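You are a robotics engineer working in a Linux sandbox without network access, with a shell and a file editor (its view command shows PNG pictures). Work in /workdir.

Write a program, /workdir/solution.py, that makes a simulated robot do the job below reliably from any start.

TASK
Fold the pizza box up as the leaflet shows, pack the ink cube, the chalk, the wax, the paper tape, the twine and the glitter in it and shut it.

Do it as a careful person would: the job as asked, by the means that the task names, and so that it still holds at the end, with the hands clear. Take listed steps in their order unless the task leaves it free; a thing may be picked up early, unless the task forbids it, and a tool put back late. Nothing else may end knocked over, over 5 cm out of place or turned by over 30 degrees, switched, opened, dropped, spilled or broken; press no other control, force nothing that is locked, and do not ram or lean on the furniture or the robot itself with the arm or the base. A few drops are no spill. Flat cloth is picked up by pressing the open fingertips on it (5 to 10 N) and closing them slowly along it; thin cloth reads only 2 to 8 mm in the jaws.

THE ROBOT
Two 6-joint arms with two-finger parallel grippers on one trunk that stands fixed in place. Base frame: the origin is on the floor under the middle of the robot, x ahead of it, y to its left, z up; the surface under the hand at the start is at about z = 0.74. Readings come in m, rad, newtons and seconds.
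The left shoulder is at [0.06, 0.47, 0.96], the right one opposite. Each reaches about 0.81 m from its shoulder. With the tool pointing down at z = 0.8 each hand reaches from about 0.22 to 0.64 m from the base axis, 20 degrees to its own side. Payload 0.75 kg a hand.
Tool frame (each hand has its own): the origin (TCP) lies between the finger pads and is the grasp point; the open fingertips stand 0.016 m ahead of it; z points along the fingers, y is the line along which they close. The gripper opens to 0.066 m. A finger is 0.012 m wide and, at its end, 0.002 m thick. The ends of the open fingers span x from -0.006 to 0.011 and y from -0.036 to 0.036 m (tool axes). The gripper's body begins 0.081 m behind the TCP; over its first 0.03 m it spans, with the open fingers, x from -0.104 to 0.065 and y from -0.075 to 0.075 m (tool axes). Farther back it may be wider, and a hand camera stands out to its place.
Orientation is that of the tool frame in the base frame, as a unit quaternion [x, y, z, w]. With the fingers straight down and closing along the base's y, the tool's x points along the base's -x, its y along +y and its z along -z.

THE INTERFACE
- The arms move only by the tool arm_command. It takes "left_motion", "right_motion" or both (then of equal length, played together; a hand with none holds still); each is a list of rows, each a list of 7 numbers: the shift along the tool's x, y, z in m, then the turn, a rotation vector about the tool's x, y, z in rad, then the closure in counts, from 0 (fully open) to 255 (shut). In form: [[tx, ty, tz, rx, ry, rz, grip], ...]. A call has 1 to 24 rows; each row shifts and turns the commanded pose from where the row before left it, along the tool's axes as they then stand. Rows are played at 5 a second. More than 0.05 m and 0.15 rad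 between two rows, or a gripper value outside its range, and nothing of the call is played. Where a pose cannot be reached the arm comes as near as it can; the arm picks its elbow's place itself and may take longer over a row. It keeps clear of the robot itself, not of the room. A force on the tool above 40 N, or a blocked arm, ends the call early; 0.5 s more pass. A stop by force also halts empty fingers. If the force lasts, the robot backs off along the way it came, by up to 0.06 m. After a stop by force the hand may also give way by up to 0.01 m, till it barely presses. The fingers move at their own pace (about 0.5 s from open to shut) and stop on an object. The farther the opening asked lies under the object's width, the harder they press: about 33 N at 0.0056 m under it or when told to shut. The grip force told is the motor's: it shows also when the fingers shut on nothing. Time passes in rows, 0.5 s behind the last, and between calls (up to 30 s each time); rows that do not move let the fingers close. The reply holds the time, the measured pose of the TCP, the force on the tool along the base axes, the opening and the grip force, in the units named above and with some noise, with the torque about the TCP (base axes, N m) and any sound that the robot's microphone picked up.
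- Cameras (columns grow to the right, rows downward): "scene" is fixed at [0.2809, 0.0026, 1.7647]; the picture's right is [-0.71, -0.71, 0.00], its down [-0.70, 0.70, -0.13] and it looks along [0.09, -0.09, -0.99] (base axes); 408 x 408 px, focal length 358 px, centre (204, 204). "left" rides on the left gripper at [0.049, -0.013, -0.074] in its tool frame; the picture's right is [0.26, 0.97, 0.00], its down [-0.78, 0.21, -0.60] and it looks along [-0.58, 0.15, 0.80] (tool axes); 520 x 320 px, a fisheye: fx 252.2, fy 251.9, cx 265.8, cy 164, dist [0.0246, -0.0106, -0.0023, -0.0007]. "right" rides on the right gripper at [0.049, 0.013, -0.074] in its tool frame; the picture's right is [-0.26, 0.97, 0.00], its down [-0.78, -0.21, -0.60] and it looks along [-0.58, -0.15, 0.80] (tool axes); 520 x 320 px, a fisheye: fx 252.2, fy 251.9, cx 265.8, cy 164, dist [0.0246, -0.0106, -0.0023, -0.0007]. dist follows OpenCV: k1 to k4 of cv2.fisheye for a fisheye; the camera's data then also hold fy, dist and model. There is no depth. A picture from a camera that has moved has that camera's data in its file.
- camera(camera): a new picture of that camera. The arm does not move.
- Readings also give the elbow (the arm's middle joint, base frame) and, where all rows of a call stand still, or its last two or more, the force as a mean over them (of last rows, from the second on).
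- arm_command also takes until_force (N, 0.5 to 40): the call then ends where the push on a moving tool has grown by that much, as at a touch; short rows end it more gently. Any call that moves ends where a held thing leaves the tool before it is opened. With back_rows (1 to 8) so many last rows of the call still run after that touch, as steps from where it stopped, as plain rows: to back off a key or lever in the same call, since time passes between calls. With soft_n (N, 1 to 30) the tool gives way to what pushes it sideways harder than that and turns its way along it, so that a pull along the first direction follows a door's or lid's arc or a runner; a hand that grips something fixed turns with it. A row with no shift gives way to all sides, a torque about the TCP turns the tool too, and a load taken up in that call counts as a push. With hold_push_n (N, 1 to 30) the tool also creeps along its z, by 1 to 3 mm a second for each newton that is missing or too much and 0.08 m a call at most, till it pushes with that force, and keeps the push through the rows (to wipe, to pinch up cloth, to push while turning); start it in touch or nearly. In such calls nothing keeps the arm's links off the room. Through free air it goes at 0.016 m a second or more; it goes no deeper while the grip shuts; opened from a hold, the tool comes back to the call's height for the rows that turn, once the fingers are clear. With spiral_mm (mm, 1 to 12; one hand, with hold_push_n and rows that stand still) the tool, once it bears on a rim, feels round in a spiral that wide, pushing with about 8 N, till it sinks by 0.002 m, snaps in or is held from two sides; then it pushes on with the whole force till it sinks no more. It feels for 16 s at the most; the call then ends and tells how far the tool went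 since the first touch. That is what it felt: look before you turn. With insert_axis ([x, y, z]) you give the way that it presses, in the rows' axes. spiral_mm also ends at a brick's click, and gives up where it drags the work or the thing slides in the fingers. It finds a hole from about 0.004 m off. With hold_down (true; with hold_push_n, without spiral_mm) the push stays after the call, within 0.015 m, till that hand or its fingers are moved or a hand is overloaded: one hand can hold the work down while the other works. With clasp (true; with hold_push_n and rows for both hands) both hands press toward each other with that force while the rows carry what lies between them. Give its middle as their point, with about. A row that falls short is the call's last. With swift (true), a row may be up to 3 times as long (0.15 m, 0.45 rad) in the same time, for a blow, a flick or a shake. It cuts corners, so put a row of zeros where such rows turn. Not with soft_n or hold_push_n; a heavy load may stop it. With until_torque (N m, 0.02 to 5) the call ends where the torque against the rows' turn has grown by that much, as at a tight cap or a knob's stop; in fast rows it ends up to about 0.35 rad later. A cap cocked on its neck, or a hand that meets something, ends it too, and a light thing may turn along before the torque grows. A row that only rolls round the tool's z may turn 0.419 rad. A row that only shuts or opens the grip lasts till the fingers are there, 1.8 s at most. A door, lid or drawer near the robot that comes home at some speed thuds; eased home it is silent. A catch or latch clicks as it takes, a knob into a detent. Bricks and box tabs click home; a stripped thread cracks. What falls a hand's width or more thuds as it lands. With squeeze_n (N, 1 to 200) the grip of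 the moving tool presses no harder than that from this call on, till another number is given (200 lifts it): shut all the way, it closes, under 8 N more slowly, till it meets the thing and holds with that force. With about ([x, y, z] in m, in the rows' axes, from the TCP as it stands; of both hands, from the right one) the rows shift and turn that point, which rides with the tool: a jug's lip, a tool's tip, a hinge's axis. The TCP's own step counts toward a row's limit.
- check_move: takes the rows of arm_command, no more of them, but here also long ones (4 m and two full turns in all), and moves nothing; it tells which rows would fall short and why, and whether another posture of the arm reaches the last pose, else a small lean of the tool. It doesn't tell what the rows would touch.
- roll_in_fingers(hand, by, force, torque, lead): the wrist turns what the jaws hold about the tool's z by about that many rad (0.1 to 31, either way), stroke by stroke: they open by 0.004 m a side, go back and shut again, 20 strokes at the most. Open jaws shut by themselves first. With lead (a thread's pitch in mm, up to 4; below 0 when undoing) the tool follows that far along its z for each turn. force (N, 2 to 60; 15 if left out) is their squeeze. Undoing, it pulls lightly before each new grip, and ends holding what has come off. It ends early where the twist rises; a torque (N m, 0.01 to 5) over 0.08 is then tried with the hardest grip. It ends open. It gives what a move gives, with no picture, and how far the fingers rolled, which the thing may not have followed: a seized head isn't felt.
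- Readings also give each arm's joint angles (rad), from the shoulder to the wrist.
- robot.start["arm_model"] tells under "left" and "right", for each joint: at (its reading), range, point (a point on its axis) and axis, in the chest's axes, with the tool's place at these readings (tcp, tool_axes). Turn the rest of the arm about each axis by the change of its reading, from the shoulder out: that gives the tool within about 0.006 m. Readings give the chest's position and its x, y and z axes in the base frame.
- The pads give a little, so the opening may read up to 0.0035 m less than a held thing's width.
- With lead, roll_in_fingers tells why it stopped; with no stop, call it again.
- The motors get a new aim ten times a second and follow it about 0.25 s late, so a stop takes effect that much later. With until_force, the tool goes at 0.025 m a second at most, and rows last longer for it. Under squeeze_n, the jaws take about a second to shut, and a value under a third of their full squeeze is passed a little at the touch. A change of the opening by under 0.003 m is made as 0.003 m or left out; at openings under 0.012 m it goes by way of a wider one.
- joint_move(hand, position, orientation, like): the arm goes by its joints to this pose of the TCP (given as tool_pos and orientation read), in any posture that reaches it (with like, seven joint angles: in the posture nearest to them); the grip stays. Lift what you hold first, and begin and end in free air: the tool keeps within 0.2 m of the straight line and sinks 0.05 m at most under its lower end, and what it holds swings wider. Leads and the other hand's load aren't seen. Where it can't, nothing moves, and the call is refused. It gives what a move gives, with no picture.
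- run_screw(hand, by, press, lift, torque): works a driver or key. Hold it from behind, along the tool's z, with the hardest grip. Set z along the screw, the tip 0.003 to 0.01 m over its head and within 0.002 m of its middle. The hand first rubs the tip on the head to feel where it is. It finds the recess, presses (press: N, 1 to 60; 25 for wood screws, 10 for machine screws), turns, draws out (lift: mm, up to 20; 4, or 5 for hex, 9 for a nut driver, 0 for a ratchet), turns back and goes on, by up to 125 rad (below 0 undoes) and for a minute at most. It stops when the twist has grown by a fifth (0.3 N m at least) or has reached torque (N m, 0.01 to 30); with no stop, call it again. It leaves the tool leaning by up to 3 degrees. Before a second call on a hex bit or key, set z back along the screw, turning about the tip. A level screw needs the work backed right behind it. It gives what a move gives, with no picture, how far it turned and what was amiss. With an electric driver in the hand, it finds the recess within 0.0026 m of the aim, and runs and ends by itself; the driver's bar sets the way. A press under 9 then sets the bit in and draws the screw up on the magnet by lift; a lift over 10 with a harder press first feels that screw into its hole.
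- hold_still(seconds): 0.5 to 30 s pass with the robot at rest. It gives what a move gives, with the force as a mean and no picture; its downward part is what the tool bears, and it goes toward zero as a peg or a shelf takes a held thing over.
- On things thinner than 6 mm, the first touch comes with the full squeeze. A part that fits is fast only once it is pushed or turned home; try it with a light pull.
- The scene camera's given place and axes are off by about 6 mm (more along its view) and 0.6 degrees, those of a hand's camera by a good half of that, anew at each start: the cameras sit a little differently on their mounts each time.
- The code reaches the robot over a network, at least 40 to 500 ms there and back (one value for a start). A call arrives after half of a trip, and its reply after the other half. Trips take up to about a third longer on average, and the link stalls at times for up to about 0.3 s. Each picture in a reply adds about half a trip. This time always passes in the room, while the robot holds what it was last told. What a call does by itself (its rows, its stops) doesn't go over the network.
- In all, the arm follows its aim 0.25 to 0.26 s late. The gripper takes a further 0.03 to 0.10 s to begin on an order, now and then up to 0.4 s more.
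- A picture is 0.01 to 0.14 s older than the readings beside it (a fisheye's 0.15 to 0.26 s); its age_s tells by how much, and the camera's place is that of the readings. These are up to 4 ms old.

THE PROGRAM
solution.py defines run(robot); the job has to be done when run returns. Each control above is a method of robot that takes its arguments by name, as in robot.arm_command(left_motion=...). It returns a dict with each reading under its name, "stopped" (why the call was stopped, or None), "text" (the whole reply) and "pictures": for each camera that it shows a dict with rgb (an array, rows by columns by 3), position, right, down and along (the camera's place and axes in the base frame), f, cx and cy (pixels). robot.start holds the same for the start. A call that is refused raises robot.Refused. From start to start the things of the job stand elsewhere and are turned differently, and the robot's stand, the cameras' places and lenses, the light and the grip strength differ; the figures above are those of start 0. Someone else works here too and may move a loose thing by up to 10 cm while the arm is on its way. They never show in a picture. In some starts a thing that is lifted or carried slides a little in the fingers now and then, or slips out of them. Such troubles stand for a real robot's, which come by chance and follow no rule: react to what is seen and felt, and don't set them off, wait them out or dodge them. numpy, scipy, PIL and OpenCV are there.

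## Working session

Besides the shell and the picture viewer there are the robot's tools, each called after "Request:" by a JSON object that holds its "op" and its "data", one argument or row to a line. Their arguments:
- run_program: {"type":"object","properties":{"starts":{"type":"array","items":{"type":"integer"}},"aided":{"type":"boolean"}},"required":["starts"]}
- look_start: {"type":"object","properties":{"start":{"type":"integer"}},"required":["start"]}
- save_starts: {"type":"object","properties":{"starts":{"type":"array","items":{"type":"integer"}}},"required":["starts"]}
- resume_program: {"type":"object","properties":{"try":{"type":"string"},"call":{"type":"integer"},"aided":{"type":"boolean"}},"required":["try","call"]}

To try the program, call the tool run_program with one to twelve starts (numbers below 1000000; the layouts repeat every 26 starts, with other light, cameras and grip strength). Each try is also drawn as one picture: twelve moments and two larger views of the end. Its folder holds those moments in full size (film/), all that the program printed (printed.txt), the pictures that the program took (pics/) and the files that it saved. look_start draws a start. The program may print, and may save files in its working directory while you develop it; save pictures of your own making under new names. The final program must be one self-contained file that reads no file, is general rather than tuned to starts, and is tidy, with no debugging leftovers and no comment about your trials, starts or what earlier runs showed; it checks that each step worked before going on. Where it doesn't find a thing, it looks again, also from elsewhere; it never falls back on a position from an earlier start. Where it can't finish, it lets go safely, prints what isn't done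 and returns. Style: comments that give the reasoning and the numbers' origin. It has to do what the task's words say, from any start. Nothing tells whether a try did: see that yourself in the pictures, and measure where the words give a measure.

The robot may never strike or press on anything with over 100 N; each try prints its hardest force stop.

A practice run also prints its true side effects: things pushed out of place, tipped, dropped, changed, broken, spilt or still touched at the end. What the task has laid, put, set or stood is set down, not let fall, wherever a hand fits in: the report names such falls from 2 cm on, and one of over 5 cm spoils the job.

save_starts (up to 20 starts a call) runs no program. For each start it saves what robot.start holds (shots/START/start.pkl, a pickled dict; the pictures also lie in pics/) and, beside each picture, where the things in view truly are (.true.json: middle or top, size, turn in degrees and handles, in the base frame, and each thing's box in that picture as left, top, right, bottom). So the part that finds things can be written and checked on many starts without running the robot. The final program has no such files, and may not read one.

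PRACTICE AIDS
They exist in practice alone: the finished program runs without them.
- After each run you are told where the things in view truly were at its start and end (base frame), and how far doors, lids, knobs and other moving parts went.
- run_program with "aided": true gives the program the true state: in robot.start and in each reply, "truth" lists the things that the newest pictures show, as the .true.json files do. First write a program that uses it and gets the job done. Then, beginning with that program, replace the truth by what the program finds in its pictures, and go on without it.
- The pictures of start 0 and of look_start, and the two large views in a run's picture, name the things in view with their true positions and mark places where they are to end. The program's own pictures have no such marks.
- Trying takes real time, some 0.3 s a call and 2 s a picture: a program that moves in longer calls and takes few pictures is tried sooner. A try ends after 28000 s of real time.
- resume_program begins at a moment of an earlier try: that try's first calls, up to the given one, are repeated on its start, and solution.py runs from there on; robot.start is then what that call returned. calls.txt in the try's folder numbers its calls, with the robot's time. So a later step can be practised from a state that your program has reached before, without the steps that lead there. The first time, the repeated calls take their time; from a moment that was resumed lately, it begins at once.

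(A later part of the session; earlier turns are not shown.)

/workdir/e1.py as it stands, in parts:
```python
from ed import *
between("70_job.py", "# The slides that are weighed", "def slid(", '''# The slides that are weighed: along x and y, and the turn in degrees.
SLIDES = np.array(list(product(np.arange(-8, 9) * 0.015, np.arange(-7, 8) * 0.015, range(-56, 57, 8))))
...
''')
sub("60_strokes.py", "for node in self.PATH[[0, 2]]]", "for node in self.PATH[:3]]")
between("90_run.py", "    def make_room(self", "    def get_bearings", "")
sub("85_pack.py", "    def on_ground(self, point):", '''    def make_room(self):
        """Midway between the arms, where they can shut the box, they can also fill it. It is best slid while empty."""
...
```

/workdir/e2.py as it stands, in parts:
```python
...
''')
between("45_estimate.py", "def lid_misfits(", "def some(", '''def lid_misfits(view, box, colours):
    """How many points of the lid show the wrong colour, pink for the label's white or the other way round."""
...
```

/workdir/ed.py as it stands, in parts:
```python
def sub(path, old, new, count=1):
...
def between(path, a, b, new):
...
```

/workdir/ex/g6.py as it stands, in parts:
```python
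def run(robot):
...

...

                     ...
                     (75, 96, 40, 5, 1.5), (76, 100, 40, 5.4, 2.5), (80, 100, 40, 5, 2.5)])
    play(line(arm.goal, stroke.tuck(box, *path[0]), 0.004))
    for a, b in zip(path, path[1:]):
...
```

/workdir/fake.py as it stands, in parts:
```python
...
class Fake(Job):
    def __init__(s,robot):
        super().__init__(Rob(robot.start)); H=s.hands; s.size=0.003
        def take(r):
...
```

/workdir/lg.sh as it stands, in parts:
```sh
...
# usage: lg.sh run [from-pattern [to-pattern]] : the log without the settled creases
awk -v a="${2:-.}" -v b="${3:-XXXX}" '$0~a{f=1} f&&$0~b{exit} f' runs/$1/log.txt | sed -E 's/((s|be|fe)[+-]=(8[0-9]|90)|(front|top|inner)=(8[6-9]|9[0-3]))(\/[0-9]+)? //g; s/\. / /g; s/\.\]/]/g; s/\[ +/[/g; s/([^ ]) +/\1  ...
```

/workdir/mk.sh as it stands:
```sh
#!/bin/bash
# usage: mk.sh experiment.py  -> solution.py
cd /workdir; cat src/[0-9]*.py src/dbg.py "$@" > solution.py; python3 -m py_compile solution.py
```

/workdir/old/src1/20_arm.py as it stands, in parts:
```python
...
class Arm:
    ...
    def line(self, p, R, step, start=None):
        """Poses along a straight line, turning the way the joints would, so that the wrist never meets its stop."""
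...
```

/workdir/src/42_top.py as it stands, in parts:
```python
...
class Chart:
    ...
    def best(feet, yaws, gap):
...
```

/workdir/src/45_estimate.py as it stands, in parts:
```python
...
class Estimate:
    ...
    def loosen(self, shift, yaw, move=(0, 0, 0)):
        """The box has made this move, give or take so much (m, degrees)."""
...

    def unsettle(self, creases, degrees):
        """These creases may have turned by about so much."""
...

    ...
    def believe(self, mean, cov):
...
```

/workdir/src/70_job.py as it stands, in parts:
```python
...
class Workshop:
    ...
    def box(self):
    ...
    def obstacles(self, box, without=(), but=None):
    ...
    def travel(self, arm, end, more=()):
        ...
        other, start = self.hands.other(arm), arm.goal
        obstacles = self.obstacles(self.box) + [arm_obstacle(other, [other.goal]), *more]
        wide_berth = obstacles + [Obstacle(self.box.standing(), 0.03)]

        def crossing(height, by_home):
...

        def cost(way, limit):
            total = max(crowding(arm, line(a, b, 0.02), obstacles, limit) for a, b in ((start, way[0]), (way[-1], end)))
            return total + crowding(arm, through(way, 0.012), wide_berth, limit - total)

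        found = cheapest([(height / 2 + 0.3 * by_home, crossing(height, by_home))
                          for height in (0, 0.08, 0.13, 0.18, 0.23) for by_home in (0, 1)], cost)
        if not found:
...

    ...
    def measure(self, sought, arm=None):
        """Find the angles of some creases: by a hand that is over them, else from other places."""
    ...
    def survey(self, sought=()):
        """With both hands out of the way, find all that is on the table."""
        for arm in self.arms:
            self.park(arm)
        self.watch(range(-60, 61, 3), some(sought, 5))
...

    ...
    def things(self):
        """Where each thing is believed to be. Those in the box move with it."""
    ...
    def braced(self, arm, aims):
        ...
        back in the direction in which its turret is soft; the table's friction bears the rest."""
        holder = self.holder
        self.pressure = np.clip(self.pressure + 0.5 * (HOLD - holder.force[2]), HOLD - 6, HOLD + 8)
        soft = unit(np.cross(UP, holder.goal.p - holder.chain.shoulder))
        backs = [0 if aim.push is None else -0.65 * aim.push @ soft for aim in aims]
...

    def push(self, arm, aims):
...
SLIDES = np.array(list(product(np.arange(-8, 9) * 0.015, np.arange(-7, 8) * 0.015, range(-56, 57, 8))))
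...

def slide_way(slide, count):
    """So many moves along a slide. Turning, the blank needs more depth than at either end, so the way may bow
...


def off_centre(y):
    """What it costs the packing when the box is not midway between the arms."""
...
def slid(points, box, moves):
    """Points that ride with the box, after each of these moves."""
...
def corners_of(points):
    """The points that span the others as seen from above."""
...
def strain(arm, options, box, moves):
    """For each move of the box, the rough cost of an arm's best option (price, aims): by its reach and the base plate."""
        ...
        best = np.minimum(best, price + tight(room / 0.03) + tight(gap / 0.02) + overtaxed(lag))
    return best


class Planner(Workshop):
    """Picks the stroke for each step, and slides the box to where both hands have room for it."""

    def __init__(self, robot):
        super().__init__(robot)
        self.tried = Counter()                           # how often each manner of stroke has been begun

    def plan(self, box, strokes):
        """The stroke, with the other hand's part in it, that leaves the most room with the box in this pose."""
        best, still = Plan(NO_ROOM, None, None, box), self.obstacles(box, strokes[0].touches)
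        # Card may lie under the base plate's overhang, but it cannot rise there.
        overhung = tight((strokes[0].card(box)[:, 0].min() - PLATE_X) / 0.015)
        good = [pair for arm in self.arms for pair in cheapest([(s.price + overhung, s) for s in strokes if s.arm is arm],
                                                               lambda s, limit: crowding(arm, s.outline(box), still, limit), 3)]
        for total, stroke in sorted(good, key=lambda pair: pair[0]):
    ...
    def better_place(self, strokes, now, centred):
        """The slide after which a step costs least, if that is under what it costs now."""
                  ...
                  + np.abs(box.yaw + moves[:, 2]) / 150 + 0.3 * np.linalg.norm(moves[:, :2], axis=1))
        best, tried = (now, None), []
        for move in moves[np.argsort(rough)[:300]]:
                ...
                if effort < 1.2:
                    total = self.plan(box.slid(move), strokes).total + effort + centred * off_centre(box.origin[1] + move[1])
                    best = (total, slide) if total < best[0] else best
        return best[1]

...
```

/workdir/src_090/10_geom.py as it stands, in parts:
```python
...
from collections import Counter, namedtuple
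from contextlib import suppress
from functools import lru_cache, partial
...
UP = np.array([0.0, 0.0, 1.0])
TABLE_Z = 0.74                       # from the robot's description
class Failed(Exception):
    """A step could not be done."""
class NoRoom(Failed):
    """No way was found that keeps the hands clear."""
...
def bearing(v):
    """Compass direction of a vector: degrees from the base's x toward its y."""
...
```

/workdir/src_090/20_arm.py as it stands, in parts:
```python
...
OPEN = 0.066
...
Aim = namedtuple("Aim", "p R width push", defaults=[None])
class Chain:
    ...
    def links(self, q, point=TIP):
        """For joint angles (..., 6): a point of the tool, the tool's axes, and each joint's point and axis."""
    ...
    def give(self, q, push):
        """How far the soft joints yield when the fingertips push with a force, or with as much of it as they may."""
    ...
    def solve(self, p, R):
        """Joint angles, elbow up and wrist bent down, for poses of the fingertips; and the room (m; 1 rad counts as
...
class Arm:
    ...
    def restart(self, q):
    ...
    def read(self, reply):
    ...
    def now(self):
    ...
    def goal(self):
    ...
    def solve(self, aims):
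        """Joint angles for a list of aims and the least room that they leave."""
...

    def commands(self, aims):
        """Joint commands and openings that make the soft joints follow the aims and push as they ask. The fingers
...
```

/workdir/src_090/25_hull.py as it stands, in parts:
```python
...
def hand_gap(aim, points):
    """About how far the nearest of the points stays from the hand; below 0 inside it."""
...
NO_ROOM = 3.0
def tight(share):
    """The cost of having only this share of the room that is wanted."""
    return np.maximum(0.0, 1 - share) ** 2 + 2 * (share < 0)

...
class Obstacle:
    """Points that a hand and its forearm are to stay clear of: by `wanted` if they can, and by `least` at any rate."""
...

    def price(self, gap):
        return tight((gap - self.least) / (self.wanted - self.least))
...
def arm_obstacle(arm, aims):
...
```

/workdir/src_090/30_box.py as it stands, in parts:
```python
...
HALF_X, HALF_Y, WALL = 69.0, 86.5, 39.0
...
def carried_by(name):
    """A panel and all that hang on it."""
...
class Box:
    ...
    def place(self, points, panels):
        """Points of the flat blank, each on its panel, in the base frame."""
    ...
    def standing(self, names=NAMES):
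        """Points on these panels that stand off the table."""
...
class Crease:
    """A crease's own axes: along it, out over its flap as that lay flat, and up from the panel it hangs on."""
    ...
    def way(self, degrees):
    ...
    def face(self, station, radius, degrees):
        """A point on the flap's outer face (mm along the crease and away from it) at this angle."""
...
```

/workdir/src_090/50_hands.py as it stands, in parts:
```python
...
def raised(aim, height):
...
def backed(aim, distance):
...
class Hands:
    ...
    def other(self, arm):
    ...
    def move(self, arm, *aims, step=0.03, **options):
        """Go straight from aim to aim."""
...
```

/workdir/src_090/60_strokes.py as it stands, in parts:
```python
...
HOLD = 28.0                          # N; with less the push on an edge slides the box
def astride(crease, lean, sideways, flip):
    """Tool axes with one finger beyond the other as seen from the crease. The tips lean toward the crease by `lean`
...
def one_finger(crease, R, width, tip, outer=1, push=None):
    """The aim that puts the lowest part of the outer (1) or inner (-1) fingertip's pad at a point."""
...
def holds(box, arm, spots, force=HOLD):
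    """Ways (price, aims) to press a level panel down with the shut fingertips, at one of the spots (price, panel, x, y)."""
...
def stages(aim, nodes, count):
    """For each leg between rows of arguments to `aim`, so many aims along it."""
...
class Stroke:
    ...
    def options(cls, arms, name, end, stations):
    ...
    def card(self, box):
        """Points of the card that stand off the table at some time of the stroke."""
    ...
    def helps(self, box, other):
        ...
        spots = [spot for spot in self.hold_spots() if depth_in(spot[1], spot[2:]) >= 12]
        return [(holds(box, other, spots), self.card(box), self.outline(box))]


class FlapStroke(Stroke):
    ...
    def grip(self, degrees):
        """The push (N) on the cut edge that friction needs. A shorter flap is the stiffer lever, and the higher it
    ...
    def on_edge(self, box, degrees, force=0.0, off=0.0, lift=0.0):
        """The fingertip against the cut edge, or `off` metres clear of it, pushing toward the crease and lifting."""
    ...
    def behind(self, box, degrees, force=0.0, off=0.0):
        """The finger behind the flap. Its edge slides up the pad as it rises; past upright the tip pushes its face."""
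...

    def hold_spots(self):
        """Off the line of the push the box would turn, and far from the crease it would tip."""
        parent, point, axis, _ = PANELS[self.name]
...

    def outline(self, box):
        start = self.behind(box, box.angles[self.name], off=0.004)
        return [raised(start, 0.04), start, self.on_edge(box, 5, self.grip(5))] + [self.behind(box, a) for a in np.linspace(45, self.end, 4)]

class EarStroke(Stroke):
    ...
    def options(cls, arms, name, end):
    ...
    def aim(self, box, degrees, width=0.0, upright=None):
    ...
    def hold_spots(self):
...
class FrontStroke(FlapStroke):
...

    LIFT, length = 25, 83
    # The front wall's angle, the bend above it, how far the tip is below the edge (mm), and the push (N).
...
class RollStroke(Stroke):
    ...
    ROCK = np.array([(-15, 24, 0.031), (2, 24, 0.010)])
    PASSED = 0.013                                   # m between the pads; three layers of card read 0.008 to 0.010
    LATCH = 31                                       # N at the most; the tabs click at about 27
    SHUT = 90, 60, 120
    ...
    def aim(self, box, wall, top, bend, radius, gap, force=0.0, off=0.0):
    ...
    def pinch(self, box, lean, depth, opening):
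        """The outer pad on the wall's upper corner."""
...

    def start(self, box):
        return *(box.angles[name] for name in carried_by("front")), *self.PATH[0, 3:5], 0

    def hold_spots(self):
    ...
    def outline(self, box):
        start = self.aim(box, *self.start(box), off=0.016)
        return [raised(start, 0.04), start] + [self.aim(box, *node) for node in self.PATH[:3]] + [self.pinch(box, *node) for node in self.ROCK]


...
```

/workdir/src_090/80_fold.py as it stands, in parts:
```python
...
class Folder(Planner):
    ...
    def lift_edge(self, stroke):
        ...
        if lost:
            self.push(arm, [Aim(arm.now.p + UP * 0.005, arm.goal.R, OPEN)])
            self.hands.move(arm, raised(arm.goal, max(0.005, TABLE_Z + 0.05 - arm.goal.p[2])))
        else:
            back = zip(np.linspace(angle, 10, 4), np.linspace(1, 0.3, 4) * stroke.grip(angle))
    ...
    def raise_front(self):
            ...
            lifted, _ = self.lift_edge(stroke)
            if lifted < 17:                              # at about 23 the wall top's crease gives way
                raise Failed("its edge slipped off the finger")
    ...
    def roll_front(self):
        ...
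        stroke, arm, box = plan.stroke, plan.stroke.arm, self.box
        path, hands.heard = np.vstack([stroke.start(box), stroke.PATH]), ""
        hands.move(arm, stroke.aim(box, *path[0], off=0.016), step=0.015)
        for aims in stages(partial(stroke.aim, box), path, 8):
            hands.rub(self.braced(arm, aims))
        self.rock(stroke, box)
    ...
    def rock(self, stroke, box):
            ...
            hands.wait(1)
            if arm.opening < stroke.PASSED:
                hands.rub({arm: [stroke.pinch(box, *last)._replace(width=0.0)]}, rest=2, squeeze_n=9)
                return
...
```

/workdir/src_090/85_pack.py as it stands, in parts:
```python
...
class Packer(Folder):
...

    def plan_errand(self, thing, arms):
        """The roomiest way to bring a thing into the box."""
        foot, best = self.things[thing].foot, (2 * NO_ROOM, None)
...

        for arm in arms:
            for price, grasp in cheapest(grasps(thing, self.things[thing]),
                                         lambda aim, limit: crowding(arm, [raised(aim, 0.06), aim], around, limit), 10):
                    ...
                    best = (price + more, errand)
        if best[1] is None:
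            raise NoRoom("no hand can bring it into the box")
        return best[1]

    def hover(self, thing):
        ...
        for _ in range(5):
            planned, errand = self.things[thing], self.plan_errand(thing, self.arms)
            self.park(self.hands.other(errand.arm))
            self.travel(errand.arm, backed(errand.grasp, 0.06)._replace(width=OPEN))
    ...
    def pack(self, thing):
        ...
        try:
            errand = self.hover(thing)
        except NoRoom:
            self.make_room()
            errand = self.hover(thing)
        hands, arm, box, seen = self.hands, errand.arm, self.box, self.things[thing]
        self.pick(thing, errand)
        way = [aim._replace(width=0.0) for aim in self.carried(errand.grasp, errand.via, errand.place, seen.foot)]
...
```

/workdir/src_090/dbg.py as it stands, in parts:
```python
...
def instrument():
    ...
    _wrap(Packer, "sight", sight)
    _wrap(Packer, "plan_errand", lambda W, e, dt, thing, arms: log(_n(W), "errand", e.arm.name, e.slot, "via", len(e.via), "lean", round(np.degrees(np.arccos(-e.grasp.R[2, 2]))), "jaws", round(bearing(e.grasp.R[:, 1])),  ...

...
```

```bash
cd /workdir; export OMP_NUM_THREADS=1 OPENBLAS_NUM_THREADS=1; python3 - <<'EOF'
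from ed import *
sub('10_geom.py','from contextlib import suppress','from contextlib import contextmanager, suppress')
# room
sub('25_hull.py','''    """The cost of having only this share of the room that is wanted."""
    return np.maximum(0.0, 1 - share) ** 2 + 2 * (share < 0)''','''    """The cost of having only this share of the room that is wanted: up to 1, and beyond all limits with none."""
    return np.maximum(0.0, 1 - share) ** 2 + 2 * NO_ROOM * (share < 0)''')
sub('25_hull.py','''    def price(self, gap):''','''    def allowing(self, aim):
        """The same for a hand that has to get away from this aim, however near it is."""
        return Obstacle(self.points, self.wanted, min(self.least, hand_gap(aim, self.points) - 0.002))

    def price(self, gap):''')
sub('70_job.py','''        obstacles = self.obstacles(self.box) + [arm_obstacle(other, [other.goal]), *more]
        wide_berth = obstacles + [Obstacle(self.box.standing(), 0.03)]
''','''        wide_berth = [obstacle.allowing(start) for obstacle in (
            *self.obstacles(self.box), arm_obstacle(other, [other.goal]), *more, Obstacle(self.box.standing(), 0.03))]
''')
sub('70_job.py','''line(a, b, 0.02), obstacles, limit)''','''line(a, b, 0.02), wide_berth[:-1], limit)''')
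sub('70_job.py','''for height in (0, 0.08, 0.13, 0.18, 0.23) for by_home in (0, 1)], cost)''','''for height in (0, 0.08, 0.13, 0.18, 0.23) for by_home in (0, 1)], cost, 1, 2 * NO_ROOM)''')
# holder
sub('70_job.py','''        holder = self.holder
        self.pressure = np.clip(self.pressure + 0.5 * (HOLD - holder.force[2]), HOLD - 6, HOLD + 8)
''','''        holder, hardest = self.holder, max((np.linalg.norm(aim.push) for aim in aims if aim.push is not None), default=0)
        wanted = np.clip(hardest + 10, HOLD - 4, HOLD)
        self.pressure = np.clip(self.pressure + 0.5 * (wanted - holder.force[2]), HOLD - 10, HOLD + 8)
''')
# run-on
sub('20_arm.py','''    def commands(self, aims):''','''    def run_on(self, aim):
        """Where the hand gets to if what it pushes against gives way."""
        q = self.solve([aim])[0][0]
        return Aim(*self.chain.links(q + self.chain.give(q, aim.push))[:2], aim.width)

    def commands(self, aims):''')
sub('60_strokes.py','''        return [(holds(box, other, spots), self.card(box), self.outline(box))]
''','''        return [(holds(box, other, spots), self.card(box), self.outline(box) + self.mishaps(box))]

    def mishaps(self, box):
        """Aims that the hand may get to unbidden."""
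        return []
''')
sub('60_strokes.py','''    def outline(self, box):
        start = self.behind(box, box.angles[self.name], off=0.004)
''','''    def mishaps(self, box):
        return [self.arm.run_on(self.on_edge(box, 18, self.grip(18)))]

    def outline(self, box):
        start = self.behind(box, box.angles[self.name], off=0.004)
''')
sub('80_fold.py','''            self.push(arm, [Aim(arm.now.p + UP * 0.005, arm.goal.R, OPEN)])
            self.hands.move(arm, raised(arm.goal, max(0.005, TABLE_Z + 0.05 - arm.goal.p[2])))
''','''            self.push(arm, [Aim(arm.now.p + UP * 0.005, arm.goal.R, OPEN)])
''')
sub('60_strokes.py','LIFT, length = 25, 83','LIFT, length = 28, 83')
sub('80_fold.py','''# at about 23 the wall top's crease gives way''','''# at about 26 the wall top's crease gives way''')
# roll
sub('60_strokes.py','''    PASSED = 0.013                                   # m between the pads; three layers of card read 0.008 to 0.010
''','''    PASSED = 0.005, 0.0105                           # m between the pads; three layers of card read 0.008 to 0.009
''')
sub('80_fold.py','''            if arm.opening < stroke.PASSED:
''','''            if arm.opening < stroke.PASSED[0]:
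                raise Failed("the fingers missed the wall")
            if arm.opening < stroke.PASSED[1]:
''')
sub('60_strokes.py','''    def start(self, box):
        return *(box.angles[name] for name in carried_by("front")), *self.PATH[0, 3:5], 0
''','''    def outside(self, box, wall, lean, opening, force=0.0):
        """The outer finger behind the front wall, its tip 10 mm below the corner."""
        crease = Crease(box, "front")
        tip = crease.face(self.station, WALL, wall) - 0.01 * crease.way(max(wall, 90 - lean))
        return one_finger(crease, astride(crease, lean, self.sideways, self.flip), opening, tip, push=-force * crease.out)

    def start(self, box):
        """The aim from which the hand sets out, and the nodes of the roll. An inner wall that an earlier go has bent is
        too limp to draw the wall up; the outer finger then does that first, and stays on the wall."""
        wall, top, bend = (box.angles[name] for name in carried_by("front"))
        if top + bend > 65:
            return backed(self.outside(box, wall - 12, 25, OPEN), 0.03), self.PATH[1:] * [1, 1, 1, 1, 0, 1]
        path = np.vstack([(wall, top, bend, *self.PATH[0, 3:5], 0), self.PATH])
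        return self.aim(box, *path[0], off=0.016), path

    def legs(self, box):
        _, path = self.start(box)
        ups = [(box.angles["front"] - 12, 25, OPEN, 0), (90, 25, OPEN, 4), (90, 35, OPEN, 4), (90, 35, 0.044, 4)]
        if len(path) > len(self.PATH):
            return stages(partial(self.aim, box), path, 8)
        return ([line(self.start(box)[0], self.outside(box, *ups[0]), 0.008)] + stages(partial(self.outside, box), ups, 8)
                + [line(self.outside(box, *ups[-1]), self.aim(box, *path[0]), 0.004)] + stages(partial(self.aim, box), path, 8))
''')
between('60_strokes.py','''    def start(self, box):
        """The aim from which''','''    def hold_spots(self):
        return [(abs(y - self.station)''','''    def legs(self, box):
        """The aims of the roll, leg by leg; the first leg only leads to its start. An inner wall that an earlier go has
        bent is too limp to draw the wall up, so the outer finger then does that first, and stays on the wall."""
        wall, top, bend = (box.angles[name] for name in carried_by("front"))
        if top + bend < 65:
            path = np.vstack([(wall, top, bend, *self.PATH[0, 3:5], 0), self.PATH])
            return [[self.aim(box, *path[0], off=0.016)]] + stages(partial(self.aim, box), path, 8)
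        ups = [(wall - 12, 25, OPEN, 0), (90, 25, OPEN, 4), (90, 35, OPEN, 4), (90, 35, 0.044, 4)]
        low, high, path = self.outside(box, *ups[0]), self.outside(box, *ups[-1]), self.PATH[1:] * [1, 1, 1, 1, 0, 1]
        return ([[backed(low, 0.03)], line(backed(low, 0.03), low, 0.008)] + stages(partial(self.outside, box), ups, 8)
                + [line(high, self.aim(box, *path[0]), 0.004)] + stages(partial(self.aim, box), path, 8))

''')
sub('60_strokes.py','''        start = self.aim(box, *self.start(box), off=0.016)
        return [raised(start, 0.04), start] + [self.aim(box, *node) for node in self.PATH[:3]] + [self.pinch(box, *node) for node in self.ROCK]
''','''        ends = [leg[-1] for leg in self.legs(box, 1)[:-1]]
        return [raised(ends[0], 0.04)] + ends + [self.pinch(box, *node) for node in self.ROCK]
''')
import re
s=open('src/60_strokes.py').read()
a=s.index('    def legs(self, box):'); b=s.index('    def hold_spots',a)
s=s[:a]+s[a:b].replace('def legs(self, box):','def legs(self, box, count):').replace(', 8)',', count)').replace('line(backed(low, 0.03), low, 0.008)','line(backed(low, 0.03), low, 0.06 / count)').replace('*path[0]), 0.004)','*path[0]), 0.03 / count)').replace('"""The aims of the roll, leg by leg; the first leg only leads to its start. An inner wall that an earlier go has\n        bent is','"""The roll in legs of about so many aims; the first is only its start. An inner wall that an earlier go has\n        bent is')+s[b:]
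open('src/60_strokes.py','w').write(s)
sub('80_fold.py','''        path, hands.heard = np.vstack([stroke.start(box), stroke.PATH]), ""
        hands.move(arm, stroke.aim(box, *path[0], off=0.016), step=0.015)
        for aims in stages(partial(stroke.aim, box), path, 8):
''','''        (start, *legs), hands.heard = stroke.legs(box, 8), ""
        hands.move(arm, *start, step=0.015)
        for aims in legs:
''')
EOF
sed -n '/def outside/,/def hold_spots/p' src/60_strokes.py; grep -n "better_place\|\.start(" src/*.py *.py | grep -v "^solution" | head
```

```text
    def outside(self, box, wall, lean, opening, force=0.0):
        """The outer finger behind the front wall, its tip 10 mm below the corner."""
        crease = Crease(box, "front")
        tip = crease.face(self.station, WALL, wall) - 0.01 * crease.way(max(wall, 90 - lean))
        return one_finger(crease, astride(crease, lean, self.sideways, self.flip), opening, tip, push=-force * crease.out)

    def legs(self, box, count):
        """The roll in legs of about so many aims; the first is only its start. An inner wall that an earlier go has
        bent is too limp to draw the wall up, so the outer finger then does that first, and stays on the wall."""
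        wall, top, bend = (box.angles[name] for name in carried_by("front"))
        if top + bend < 65:
            path = np.vstack([(wall, top, bend, *self.PATH[0, 3:5], 0), self.PATH])
            return [[self.aim(box, *path[0], off=0.016)]] + stages(partial(self.aim, box), path, count)
        ups = [(wall - 12, 25, OPEN, 0), (90, 25, OPEN, 4), (90, 35, OPEN, 4), (90, 35, 0.044, 4)]
        low, high, path = self.outside(box, *ups[0]), self.outside(box, *ups[-1]), self.PATH[1:] * [1, 1, 1, 1, 0, 1]
        return ([[backed(low, 0.03)], line(backed(low, 0.03), low, 0.06 / count)] + stages(partial(self.outside, box), ups, count)
                + [line(high, self.aim(box, *path[0]), 0.03 / count)] + stages(partial(self.aim, box), path, count))

    def hold_spots(self):
src/70_job.py:347:    def better_place(self, strokes, now, centred):
src/70_job.py:412:            slide = self.better_place(strokes, cost, centred) if cost > enough else None
e1.py:69:    def better_place(self, strokes, now, centred):
e1.py:125:            slide = self.better_place(strokes, cost, centred) if cost > enough else None
```

```bash
cd /workdir; export OMP_NUM_THREADS=1 OPENBLAS_NUM_THREADS=1; python3 - <<'EOF'
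from ed import *
between('70_job.py','    def better_place(self, strokes, now, centred):','        best, tried = (now, None), []','''    def better_place(self, strokes, now, centred):
        """The slide after which a step costs least, if that is under what it costs now."""
        box = self.box

        def guess(moves):
            least = np.inf
            for arm in {stroke.arm for stroke in strokes}:
                own, other = [s for s in strokes if s.arm is arm], self.hands.other(arm)
                helps = min(own, key=lambda s: s.price).helps(box, other)
                least = np.minimum(least, strain(arm, [(s.price, s.outline(box)) for s in own], box, moves)
                                   + sum(strain(other, options[::max(1, len(options) // 40) | 1], box, moves) for options, _, _ in helps))
            return least + centred * off_centre(box.origin[1] + moves[:, 1])

        return self.best_slide(guess, lambda move: self.plan(box.slid(move), strokes).total
                               + centred * off_centre(box.origin[1] + move[1]), now)

    def best_slide(self, guess, cost, now):
        """The slide with the least cost(move), if that is under the cost now. guess(moves) ranks many moves roughly."""
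        box = self.box
        gaps, least = self.gaps(box, SLIDES), min(0.003, self.gaps(box, np.zeros((1, 3)))[0] - 0.002)
        moves, gaps = SLIDES[gaps > least], gaps[gaps > least]
        # Square and midway between the arms, the box is more likely to suit the steps after this one, too.
        rough = (guess(moves) + 0.5 * tight((gaps - least) / (0.016 - least)) + np.abs(box.origin[1] + moves[:, 1])
                 + np.abs(box.yaw + moves[:, 2]) / 150 + 0.3 * np.linalg.norm(moves[:, :2], axis=1))
''')
sub('70_job.py','''                    total = self.plan(box.slid(move), strokes).total + effort + centred * off_centre(box.origin[1] + move[1])
''','''                    total = cost(move) + effort
''')
sub('45_estimate.py','''    def unsettle(self''','''    @contextmanager
    def supposing(self, move):
        """For the while, believe that the box has made this move."""
        before = self.mean.copy()
        self.loosen(0, 0, move)
        yield
        self.mean = before

    def unsettle(self''')
sub('85_pack.py','''    def plan_errand(self, thing, arms):
        """The roomiest way to bring a thing into the box."""''','''    def plan_errand(self, thing):
        """The cost of the roomiest way to bring a thing into the box, and that errand; or None."""''')
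sub('85_pack.py','''        for arm in arms:
            for price, grasp''','''        for arm in self.arms:
            for price, grasp''')
sub('85_pack.py','''        if best[1] is None:
            raise NoRoom("no hand can bring it into the box")
        return best[1]
''','''        return best

    def make_way(self, thing):
        """Slide the box to where a thing can be brought into it. What is most often in the way is the open lid."""
        box, foot = self.box, self.things[thing].foot
        lid = corners_of(box.standing(carried_by("back")))

        def cost(move):
            with self.estimate.supposing(move):
                return self.plan_errand(thing)[0]

        slide = self.best_slide(lambda moves: -4 * np.linalg.norm(slid(lid, box, moves)[..., :2] - foot[:2], axis=-1).min(1).clip(0, 0.2),
                                cost, 2 * NO_ROOM)
        if slide is None:
            raise NoRoom("no hand can bring it into the box")
        self.slide(slide)
''')
sub('85_pack.py','''            planned, errand = self.things[thing], self.plan_errand(thing, self.arms)
''','''            planned, (_, errand) = self.things[thing], self.plan_errand(thing)
            if errand is None:
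                self.make_way(thing)
                continue
''')
sub('85_pack.py','''        try:
            errand = self.hover(thing)
        except NoRoom:
            self.make_room()
            errand = self.hover(thing)
''','''        errand = self.hover(thing)
''')
sub('dbg.py','''lambda W, e, dt, thing, arms: log(_n(W), "errand", e.arm.name, e.slot, "via", len(e.via), "lean", round(np.degrees(np.arccos(-e.grasp.R[2, 2]))), "jaws", round(bearing(e.grasp.R[:, 1])), "->", round(bearing(e.place.R[:, 1]) - W.box.yaw), f"{dt:.1f}s"))''','''lambda W, out, dt, thing: log(_n(W), "errand none") if not (e := out[1]) else log(_n(W), "errand %.2f" % out[0], e.arm.name, e.slot, "via", len(e.via), "lean", round(np.degrees(np.arccos(-e.grasp.R[2, 2]))), "jaws", round(bearing(e.grasp.R[:, 1])), "->", round(bearing(e.place.R[:, 1]) - W.box.yaw), f"{dt:.1f}s"))''')
EOF
cat >> t33.py <<'EOF'
t0=time.time(); job.slide=lambda s: print(s); job.make_way(th); print(time.time()-t0)
EOF
python3 t33.py; (timeout 550 python3 fake.py 0 2 4 6 8 10 > /tmp/a0 2>&1 & timeout 550 python3 fake.py 1 3 5 7 9 19 > /tmp/a1 2>&1; wait); cat /tmp/a0 /tmp/a1
```

```text
Sighting(score=np.float32(0.91112775), foot=array([0.6, 0.1, 0.7]), yaw=np.float64(76.5)) [ 0.3 -0.   0.7] -8.502792729568494 [array([ 0.8, -0.4,  0.7]), array([0.7, 0. , 0.7])]
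left 76 [ 0.5 -0.1 -0.9] 7.81 ('room 6 plate 278 table 59', [35, 18, 4, 35, 35, 2])
left -104 [ 0.5 -0.1 -0.9] 7.69 ('room 8 plate 247 table 49', [35, 17, 4, 35, 35, 2])
Slide(move=array([ -0.,  -0., -24.]), bow=0)
5.668602228164673
roll the front wall over and lock it: the fingers missed the wall
 0 [360 -14 -4] s-R0.6 s+L1.5 fe-R0.9 be-R0.8 fe+L0.8 be+L1.2 [390 1 -12] frontL1.0 [390 16 -20] frontL1.0 | left 14 calls 242 rows 1756 61s
roll the front wall over and lock it: the fingers missed the wall
 2 [355 36 -7] s-R0.7 [340 66 1 b15] s+L1.5 fe-R0.8 [310 6 -7] be-R0.8 [340 6 1] fe+L0.8 be+L1.0 [370 51 -39] frontL1.1 [400 21 -47] frontL0.7 | left 14 calls 265 rows 1834 50s
roll the front wall over and lock it: the fingers missed the wall
 4 [375 39 -10] s-R0.8 [375 69 -2] s+L1.5 fe-R1.1 [375 9 -2] be-R0.8 fe+L0.8 be+L0.9 [420 69 -2] frontR1.2 frontR1.3 | left 14 calls 245 rows 1692 55s
roll the front wall over and lock it: the fingers missed the wall
 6 [305 -106 22] s-R1.0 [350 -61 -2] s+L1.4 fe-R0.8 be-R1.0 fe+L0.8 [350 -1 -2] be+L1.0 [380 -46 38] frontR1.1 [380 -31 -18 b15] frontL1.0 | left 14 calls 259 rows 1807 52s
roll the front wall over and lock it: the fingers missed the wall
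 8 [327 49 -9] s-R0.7 [327 4 7] s+L1.3 fe-R0.9 [327 34 -1] be-R0.9 [357 34 -1] fe+L0.8 be+L1.0 [342 -41 55 b30] frontR0.4 [402 -26 23 b45] frontR1.0 | left 14 calls 264 rows 1823 64s
roll the front wall over and lock it: the fingers missed the wall
10 [350 10 23] s+L0.9 [320 85 -1] s-R1.3 [335 -5 -1] fe+L0.8 be+L1.0 fe-R1.0 be-R1.0 [365 70 -41] frontL0.8 [365 85 -1] frontR1.4 | left 14 calls 256 rows 1819 53s
roll the front wall over and lock it: the fingers missed the wall
 1 [375 51 18] s+L0.9 [375 66 2] s-R1.3 fe+L0.8 be+L0.7 fe-R0.9 [345 6 10] be-R0.9 [450 36 18] frontR1.2 frontR1.0 | left 14 calls 250 rows 1761 53s
roll the front wall over and lock it: the fingers missed the wall
 3 [345 -82 -6] s-R0.6 s+L1.5 fe-R1.0 be-R0.9 fe+L0.8 [345 -37 2] be+L0.9 [375 38 -38] frontL1.0 [390 8 -22] frontL1.0 | left 14 calls 252 rows 1868 42s
roll the front wall over and lock it: the fingers missed the wall
 5 [363 -42 31] s-R1.2 [363 -57 -1] s+L1.3 fe-R0.8 be-R1.0 fe+L0.8 [363 3 -1] be+L1.0 [408 3 47] frontR0.9 [408 3 39] frontR0.7 | left 14 calls 258 rows 1752 69s
roll the front wall over and lock it: the fingers missed the wall
 7 [312 -66 37] s-R1.4 [327 -81 -3] s+L1.4 [342 -21 -3] fe-R0.8 be-R0.9 fe+L0.8 be+L1.1 [387 -36 37] frontR1.2 frontR0.9 | left 14 calls 248 rows 1689 44s
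roll the front wall over and lock it: the fingers missed the wall
 9 [313 31 -30] s+L1.2 [388 1 2] s-R1.4 fe+L0.9 be+L0.9 fe-R0.8 be-R1.1 frontR1.5 [403 1 -38 b15] frontL0.6 | left 14 calls 240 rows 1750 65s
roll the front wall over and lock it: the fingers missed the wall
19 [345 -93 17] s+L0.9 [360 -33 -7] s-R1.3 fe+L0.8 [330 -48 1] be+L1.0 fe-R1.4 be-R1.1 [420 -78 1] frontL1.2 [420 -48 -7] frontL0.7 | left 14 calls 260 rows 1949 50s
```

```bash
cd /workdir; sed -i 's/s.size=0.003/s.size=0.008/g' fake.py; cat > ex/t1.py <<'EOF'


def run(robot):
    job = resume_job(robot, "/workdir/runs/090_start9/at0230.pkl")
    cam, pic, known, truth, mean, cov = pickle.load(open("/workdir/runs/090_start9/cam0284.pkl", "rb"))
    H, E = job.hands, job.estimate
    E.believe(mean, cov)
    H.take(robot.start)
    for arm in job.arms:
        arm.restart(arm.q)
    H.left.width, H.right.width = OPEN, 0.0
    job.measure(ROLLED + UNROLLED)
    job.TRIES = 3
    go_on(job, "roll the front", "roll the front")
EOF
./mk.sh ex/t1.py
```

```text
(no output)
```

Request:
{"op": "resume_program", "data": {
  "try": "090_start9",
  "call": 284,
  "aided": true
}}

```text
start 9: the program ran to its end; ended at 851 s after 57 calls; force stops 0; side effects: none; picture: runs/091_start9/film.png
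truly, at the start (base frame, m): pizza box middle [0.313, 0.031, 0.741], turned -120.0 degrees; ink cube middle [0.334, 0.274, 0.757], turned -105.0 degrees; pizza box inside top [0.315, 0.03, 0.743], turned -120.0 degrees; chalk middle [0.408, 0.261, 0.757], turned -100.0 degrees; wax middle [0.481, 0.248, 0.757], turned -95.0 degrees; paper tape middle [0.536, -0.322, 0.757], turned 49.0 degrees; twine middle [0.475, -0.278, 0.757], turned 54.0 degrees; glitter middle [0.414, -0.234, 0.757], turned 59.0 degrees; pizza box left side middle [0.366, 0.123, 0.741], turned to 0.0 degrees (shut 90.0, open 0.0); first narrow board middle [0.408, 0.261, 0.744], turned -100.0 degrees; pizza box left front ear middle [0.288, 0.168, 0.741], turned to 0.0 degrees (shut 90.0, open 0.0); pizza box left back ear middle [0.442, 0.08, 0.741], turned to 0.0 degrees (shut 90.0, open 0.0); pizza box right back ear middle [0.338, -0.104, 0.741], turned to 0.0 degrees (shut 90.0, open 0.0); pizza box right lid wing middle [0.418, -0.139, 0.741], turned to 0.0 degrees (shut 90.0, open 0.0); pizza box right side middle [0.261, -0.061, 0.741], turned to 0.0 degrees (shut 90.0, open 0.0); pizza box front wall middle [0.236, 0.075, 0.741], turned to -0.0 degrees (shut 90.0, open 0.0)
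truly, at the end (base frame, m): pizza box middle [0.404, 0.029, 0.742], turned -136.0 degrees; ink cube middle [0.334, 0.274, 0.757], turned -105.0 degrees; pizza box inside top [0.405, 0.028, 0.743], turned -136.0 degrees; chalk middle [0.408, 0.261, 0.757], turned -100.0 degrees; wax middle [0.481, 0.248, 0.757], turned -95.0 degrees; paper tape middle [0.536, -0.322, 0.757], turned 49.0 degrees; twine middle [0.475, -0.278, 0.757], turned 54.0 degrees; glitter middle [0.414, -0.234, 0.757], turned 59.0 degrees; pizza box wall top middle [0.357, 0.076, 0.781], turned to 87.7 degrees (shut 90.0, open 0.0); pizza box right front ear middle [0.313, 0.032, 0.761], turned to 89.5 degrees (shut 90.0, open 0.0); pizza box front wall middle [0.355, 0.078, 0.761], turned to 89.2 degrees (shut 90.0, open 0.0); pizza box inner wall middle [0.36, 0.073, 0.762], turned to 91.2 degrees (shut 90.0, open 0.0); pizza box left side middle [0.466, 0.09, 0.761], turned to 88.9 degrees (shut 90.0, open 0.0); pizza box right side middle [0.342, -0.032, 0.761], turned to 88.9 degrees (shut 90.0, open 0.0); pizza box left back ear middle [0.497, 0.026, 0.761], turned to 85.4 degrees (shut 90.0, open 0.0); pizza box right back ear middle [0.405, -0.064, 0.761], turned to 85.6 degrees (shut 90.0, open 0.0)
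truly, parts that move: pizza box left side turns from 90 (shut) to 0 (open) degrees: 0 at the start, 0 to 146.1 on the way, 88.9 at the end; pizza box left front ear turns from 90 (shut) to 0 (open) degrees: 0 at the start, -27.9 to 151.5 on the way, 89.5 at the end; pizza box left back ear turns from 90 (shut) to 0 (open) degrees: 0 at the start, -27.9 to 151.3 on the way, 85.4 at the end; pizza box right back ear turns from 90 (shut) to 0 (open) degrees: 0 at the start, -25.5 to 151.4 on the way, 85.6 at the end; pizza box right lid wing turns from 90 (shut) to 0 (open) degrees: 0 at the start, 0 to 0 on the way, 0 at the end; pizza box right side turns from 90 (shut) to 0 (open) degrees: 0 at the start, 0 to 145.2 on the way, 88.9 at the end; pizza box front wall turns from 90 (shut) to 0 (open) degrees: -0 at the start, -0 to 91.2 on the way, 89.2 at the end; pizza box back wall turns from 90 (shut) to 0 (open) degrees: -0 at the start, -0.4 to 0.3 on the way, 0.1 at the end
```

```bash
cd /workdir; cut -c1-175 runs/091_start9/log.txt | sed -E 's/((s|be)[+-]=(8[0-9]|90))(\/[0-9]+)? //g; s/\. / /g; s/\.\]/]/g; s/\[ +/[/g; s/([^ ]) +/\1 /g; s/^ +/ /' | sed -n 5,48p; ./mk.sh
```

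```text
[245] look l ['front', 'top', 'inner'] True 0.95 err [-2.9 2.1 0.4] front=52/53 top=55/36 inner=56/71 fe+=86/86 fe-=86/86 2.6s
== [245] t=765 cpu=11 roll the front wall over and lock it
[245] plan front left 0.69 st=55 sw=15 flip=1 up= end=90 [400 32 -46] [array([10., -30., 4]), array([-45., -12., 42])] 1.9s
 [247] travel r [14 -59 56] lag [-2 -1 -1] F [-2 -2 2] o 0 | front=52 top=55 inner=56 fe-=86 [-2.9 2.1 0.4]
[248] look r True 0.97 err [-2.1 2.9 0.4] front=52/53 top=55/36 inner=56/71 fe-=86/86 0.3s
 [249] hold r [7 -29 3] lag [-3 1 -1] F [-2 -2 8] o 0 | front=52 top=55 inner=56 fe-=86 [-2.1 2.9 0.4]
 [250] hold r [8 -30 3] lag [0 -0 -0] F [0 -0 22] o 0 | front=52 top=55 inner=56 fe-=86 [-2.1 2.9 0.4]
 [251] travel l [-77 57 99] lag [1 -0 1] F [-6 5 3] o 66 | front=52 top=55 inner=56 fe+=86 fe-=86 [-2.1 3.9 0.4]
[253] look l True 0.92 err [-1.9 3.6 0.4] front=52/53 top=55/37 inner=56/72 fe+=86/86 fe-=86/86 0.3s
 [254] roll_front l [-79 57 57] lag [-0 -1 -1] F [2 0 4] o 66 | front=52 top=55 inner=56 fe+=86 fe-=86 [-1.9 3.6 0.4]
 [255] roll_front l [-69 53 38] lag [-0 1 0] F [-6 6 5] o 66 r [8 -30 3] lag [0 -0 -0] F [1 -0 25] o 0 | front=52 top=55 inner=56 fe+=
 [256] roll_front l [-67 51 33] lag [-1 1 1] F [-5 5 5] o 66 r [8 -30 3] lag [0 -0 -0] F [0 0 24] o 0 | front=52 top=55 inner=56 fe+=
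 [257] roll_front l [-53 51 43] lag [0 1 0] F [-8 6 3] o 66 r [8 -30 3] lag [0 -0 -0] F [-1 -3 25] o 0 | front=64 top=55 inner=56 fe+=86 
 [258] roll_front l [-42 51 46] lag [-1 1 -0] F [-9 9 3] o 66 r [8 -30 3] lag [0 -0 -0] F [4 1 26] o 0 | front=87 top=55 inner=56 fe+=
 [259] roll_front l [-43 51 48] lag [-0 2 0] F [6 -4 -6] o 66 r [8 -30 3] lag [0 -0 -0] F [2 -2 24] o 0 | front=88 top=53 inner=56 fe+=
 [260] roll_front l [-44 52 51] lag [0 2 0] F [6 -4 -6] o 66 r [8 -30 3] lag [0 -0 -0] F [2 -1 25] o 0 | front=89 top=53 inner=56 fe+=91 
 [261] roll_front l [-47 51 49] lag [1 1 2] F [3 -3 -6] o 56 r [8 -30 3] lag [0 -0 -0] F [2 -2 23] o 0 | front=91 top=53 inner=56 fe+=94 
 [262] roll_front l [-53 52 45] lag [0 2 1] F [3 -1 -6] o 44 r [8 -30 3] lag [0 -0 -0] F [3 -2 24] o 0 | front=89 top=53 inner=56 fe+=92 
 [263] roll_front l [-57 50 35] lag [-5 0 -6] F [-7 6 4] o 44 r [7 -30 3] lag [0 -0 -0] F [1 -1 23] o 0 | front=74 top=56 inner=56 fe+=
 [264] roll_front l [-55 51 23] lag [-4 1 -6] F [-4 4 7] o 44 r [8 -30 3] lag [0 -0 -0] F [2 4 23] o 0 | front=79 top=58 inner=67 fe+=
 [265] roll_front l [-56 50 16] lag [-4 0 -5] F [-2 2 5] o 40 r [7 -30 3] lag [0 -0 -0] F [-4 -3 26] o 0 | front=82 top=57 inner=79 fe+=
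 [266] roll_front l [-56 50 15] lag [-2 -0 -3] F [-4 2 3] o 34 r [7 -30 3] lag [0 -0 -0] F [-1 3 24] o 0 | front=84 top=56 inner=88 fe+=
 [267] roll_front l [-59 50 11] lag [-1 -0 -3] F [-0 -0 2] o 27 r [7 -30 3] lag [0 -0 -0] F [-0 3 24] o 0 | front=87 top=62 inner=94 fe+=
 [268] rock l [-60 50 16] lag [2 0 1] F [0 1 2] o 36 | front=87 top=69 inner=82 fe+=89 fe-=89 [-0.9 3.6 0.4]
 [269] rock l [-63 52 17] lag [-2 2 3] F [-7 8 8] o 13 | front=91 top=70 inner=110 fe+=90 fe-=90 [-3.9 4.6 1.4]
 [270] rock l [-64 51 17] lag [5 1 0] F [16 -16 -10] o 10 | front=91 top=70 inner=110 fe+=90 fe-=90 [-2.9 4.6 0.4]
 [271] rock l [-65 51 17] lag [4 1 -0] F [16 -15 -11] o 9 | front=90 top=68 inner=112 fe+=90 fe-=90 [-1.9 3.6 0.4]
 [272] rock l [-65 51 17] lag [3 1 -0] F [15 -14 -10] o 9 | front=90 top=67 inner=112 fe+=90 fe-=90 [-1.9 3.6 0.4]
 [273] rock l [-65 51 17] lag [2 1 -1] F [15 -13 -10] o 8 | front=90 top=66 inner=113 fe+=90 fe-=90 [-1.9 3.6 0.4]
 [274] rock l [-65 51 17] lag [1 1 -1] F [12 -12 -9] o 8 | front=90 top=66 inner=114 fe+=90 fe-=90 [-1.9 3.6 0.4]
 [276] rock l [-65 51 17] lag [0 1 -1] F [-8 6 1] o 9 | front=90 top=66 inner=114 fe+=90 fe-=90 [-1.9 3.6 0.4]
 [277] let_go r [13 -57 56] lag [0 -0 -0] F [6 10 -6] o 0 | front=90 top=67 inner=113 fe+=90 fe-=90 [-1.9 3.6 0.4]
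 [279] travel r [-47 -12 62] lag [-2 1 -0] F [-2 -10 4] o 0 | front=90 top=68 inner=112 fe+=90 fe-=90 [-2.9 3.6 0.4]
 [280] latch r [-47 -11 41] lag [-2 1 -1] F [-4 -9 8] o 0 | front=90 top=68 inner=112 fe+=90 fe-=90 [-2.9 3.6 0.4]
 [281] latch r [-47 -11 40] lag [1 -0 -1] F [-0 -0 13] o 0 | front=90 top=73 inner=107 fe+=90 fe-=90 [-2.9 3.6 0.4]
 !! call 282 heard click, click
 [282] latch r [-46 -12 39] lag [1 -0 -2] F [1 4 16] o 0 | front=90 top=80 inner=100 fe+=90 fe-=90 [-2.9 3.6 0.4]
 [283] latch l [-65 51 17] lag [-0 1 -1] F [-8 6 1] o 20 | front=91 top=82 inner=97 fe+=91 fe-=91 [-2.9 3.6 0.4]
 [284] latch r [-45 -12 38] lag [2 -1 -3] F [-1 -5 22] o 0 | front=91 top=87 inner=92 fe+=91 fe-=91 [-2.9 3.6 0.4]
 [285] latch r [-66 -37 92] lag [-1 -0 -0] F [4 14 -7] o 0 | front=89 top=88 inner=91 fe+=90 fe-=90 [-2.9 3.6 0.4]
 [286] roll_front l [-64 50 80] lag [1 0 1] F [1 -1 -7] o 66 | front=89 top=88 inner=91 fe+=90 fe-=90 [-2.9 3.6 0.4]
[287] look l ['front', 'top', 'inner'] True 0.96 err [-1.7 1.7 1.1] front=89/89 top=88/89 inner=91/89 fe+=90/89 fe-=90/89 1.6s
```

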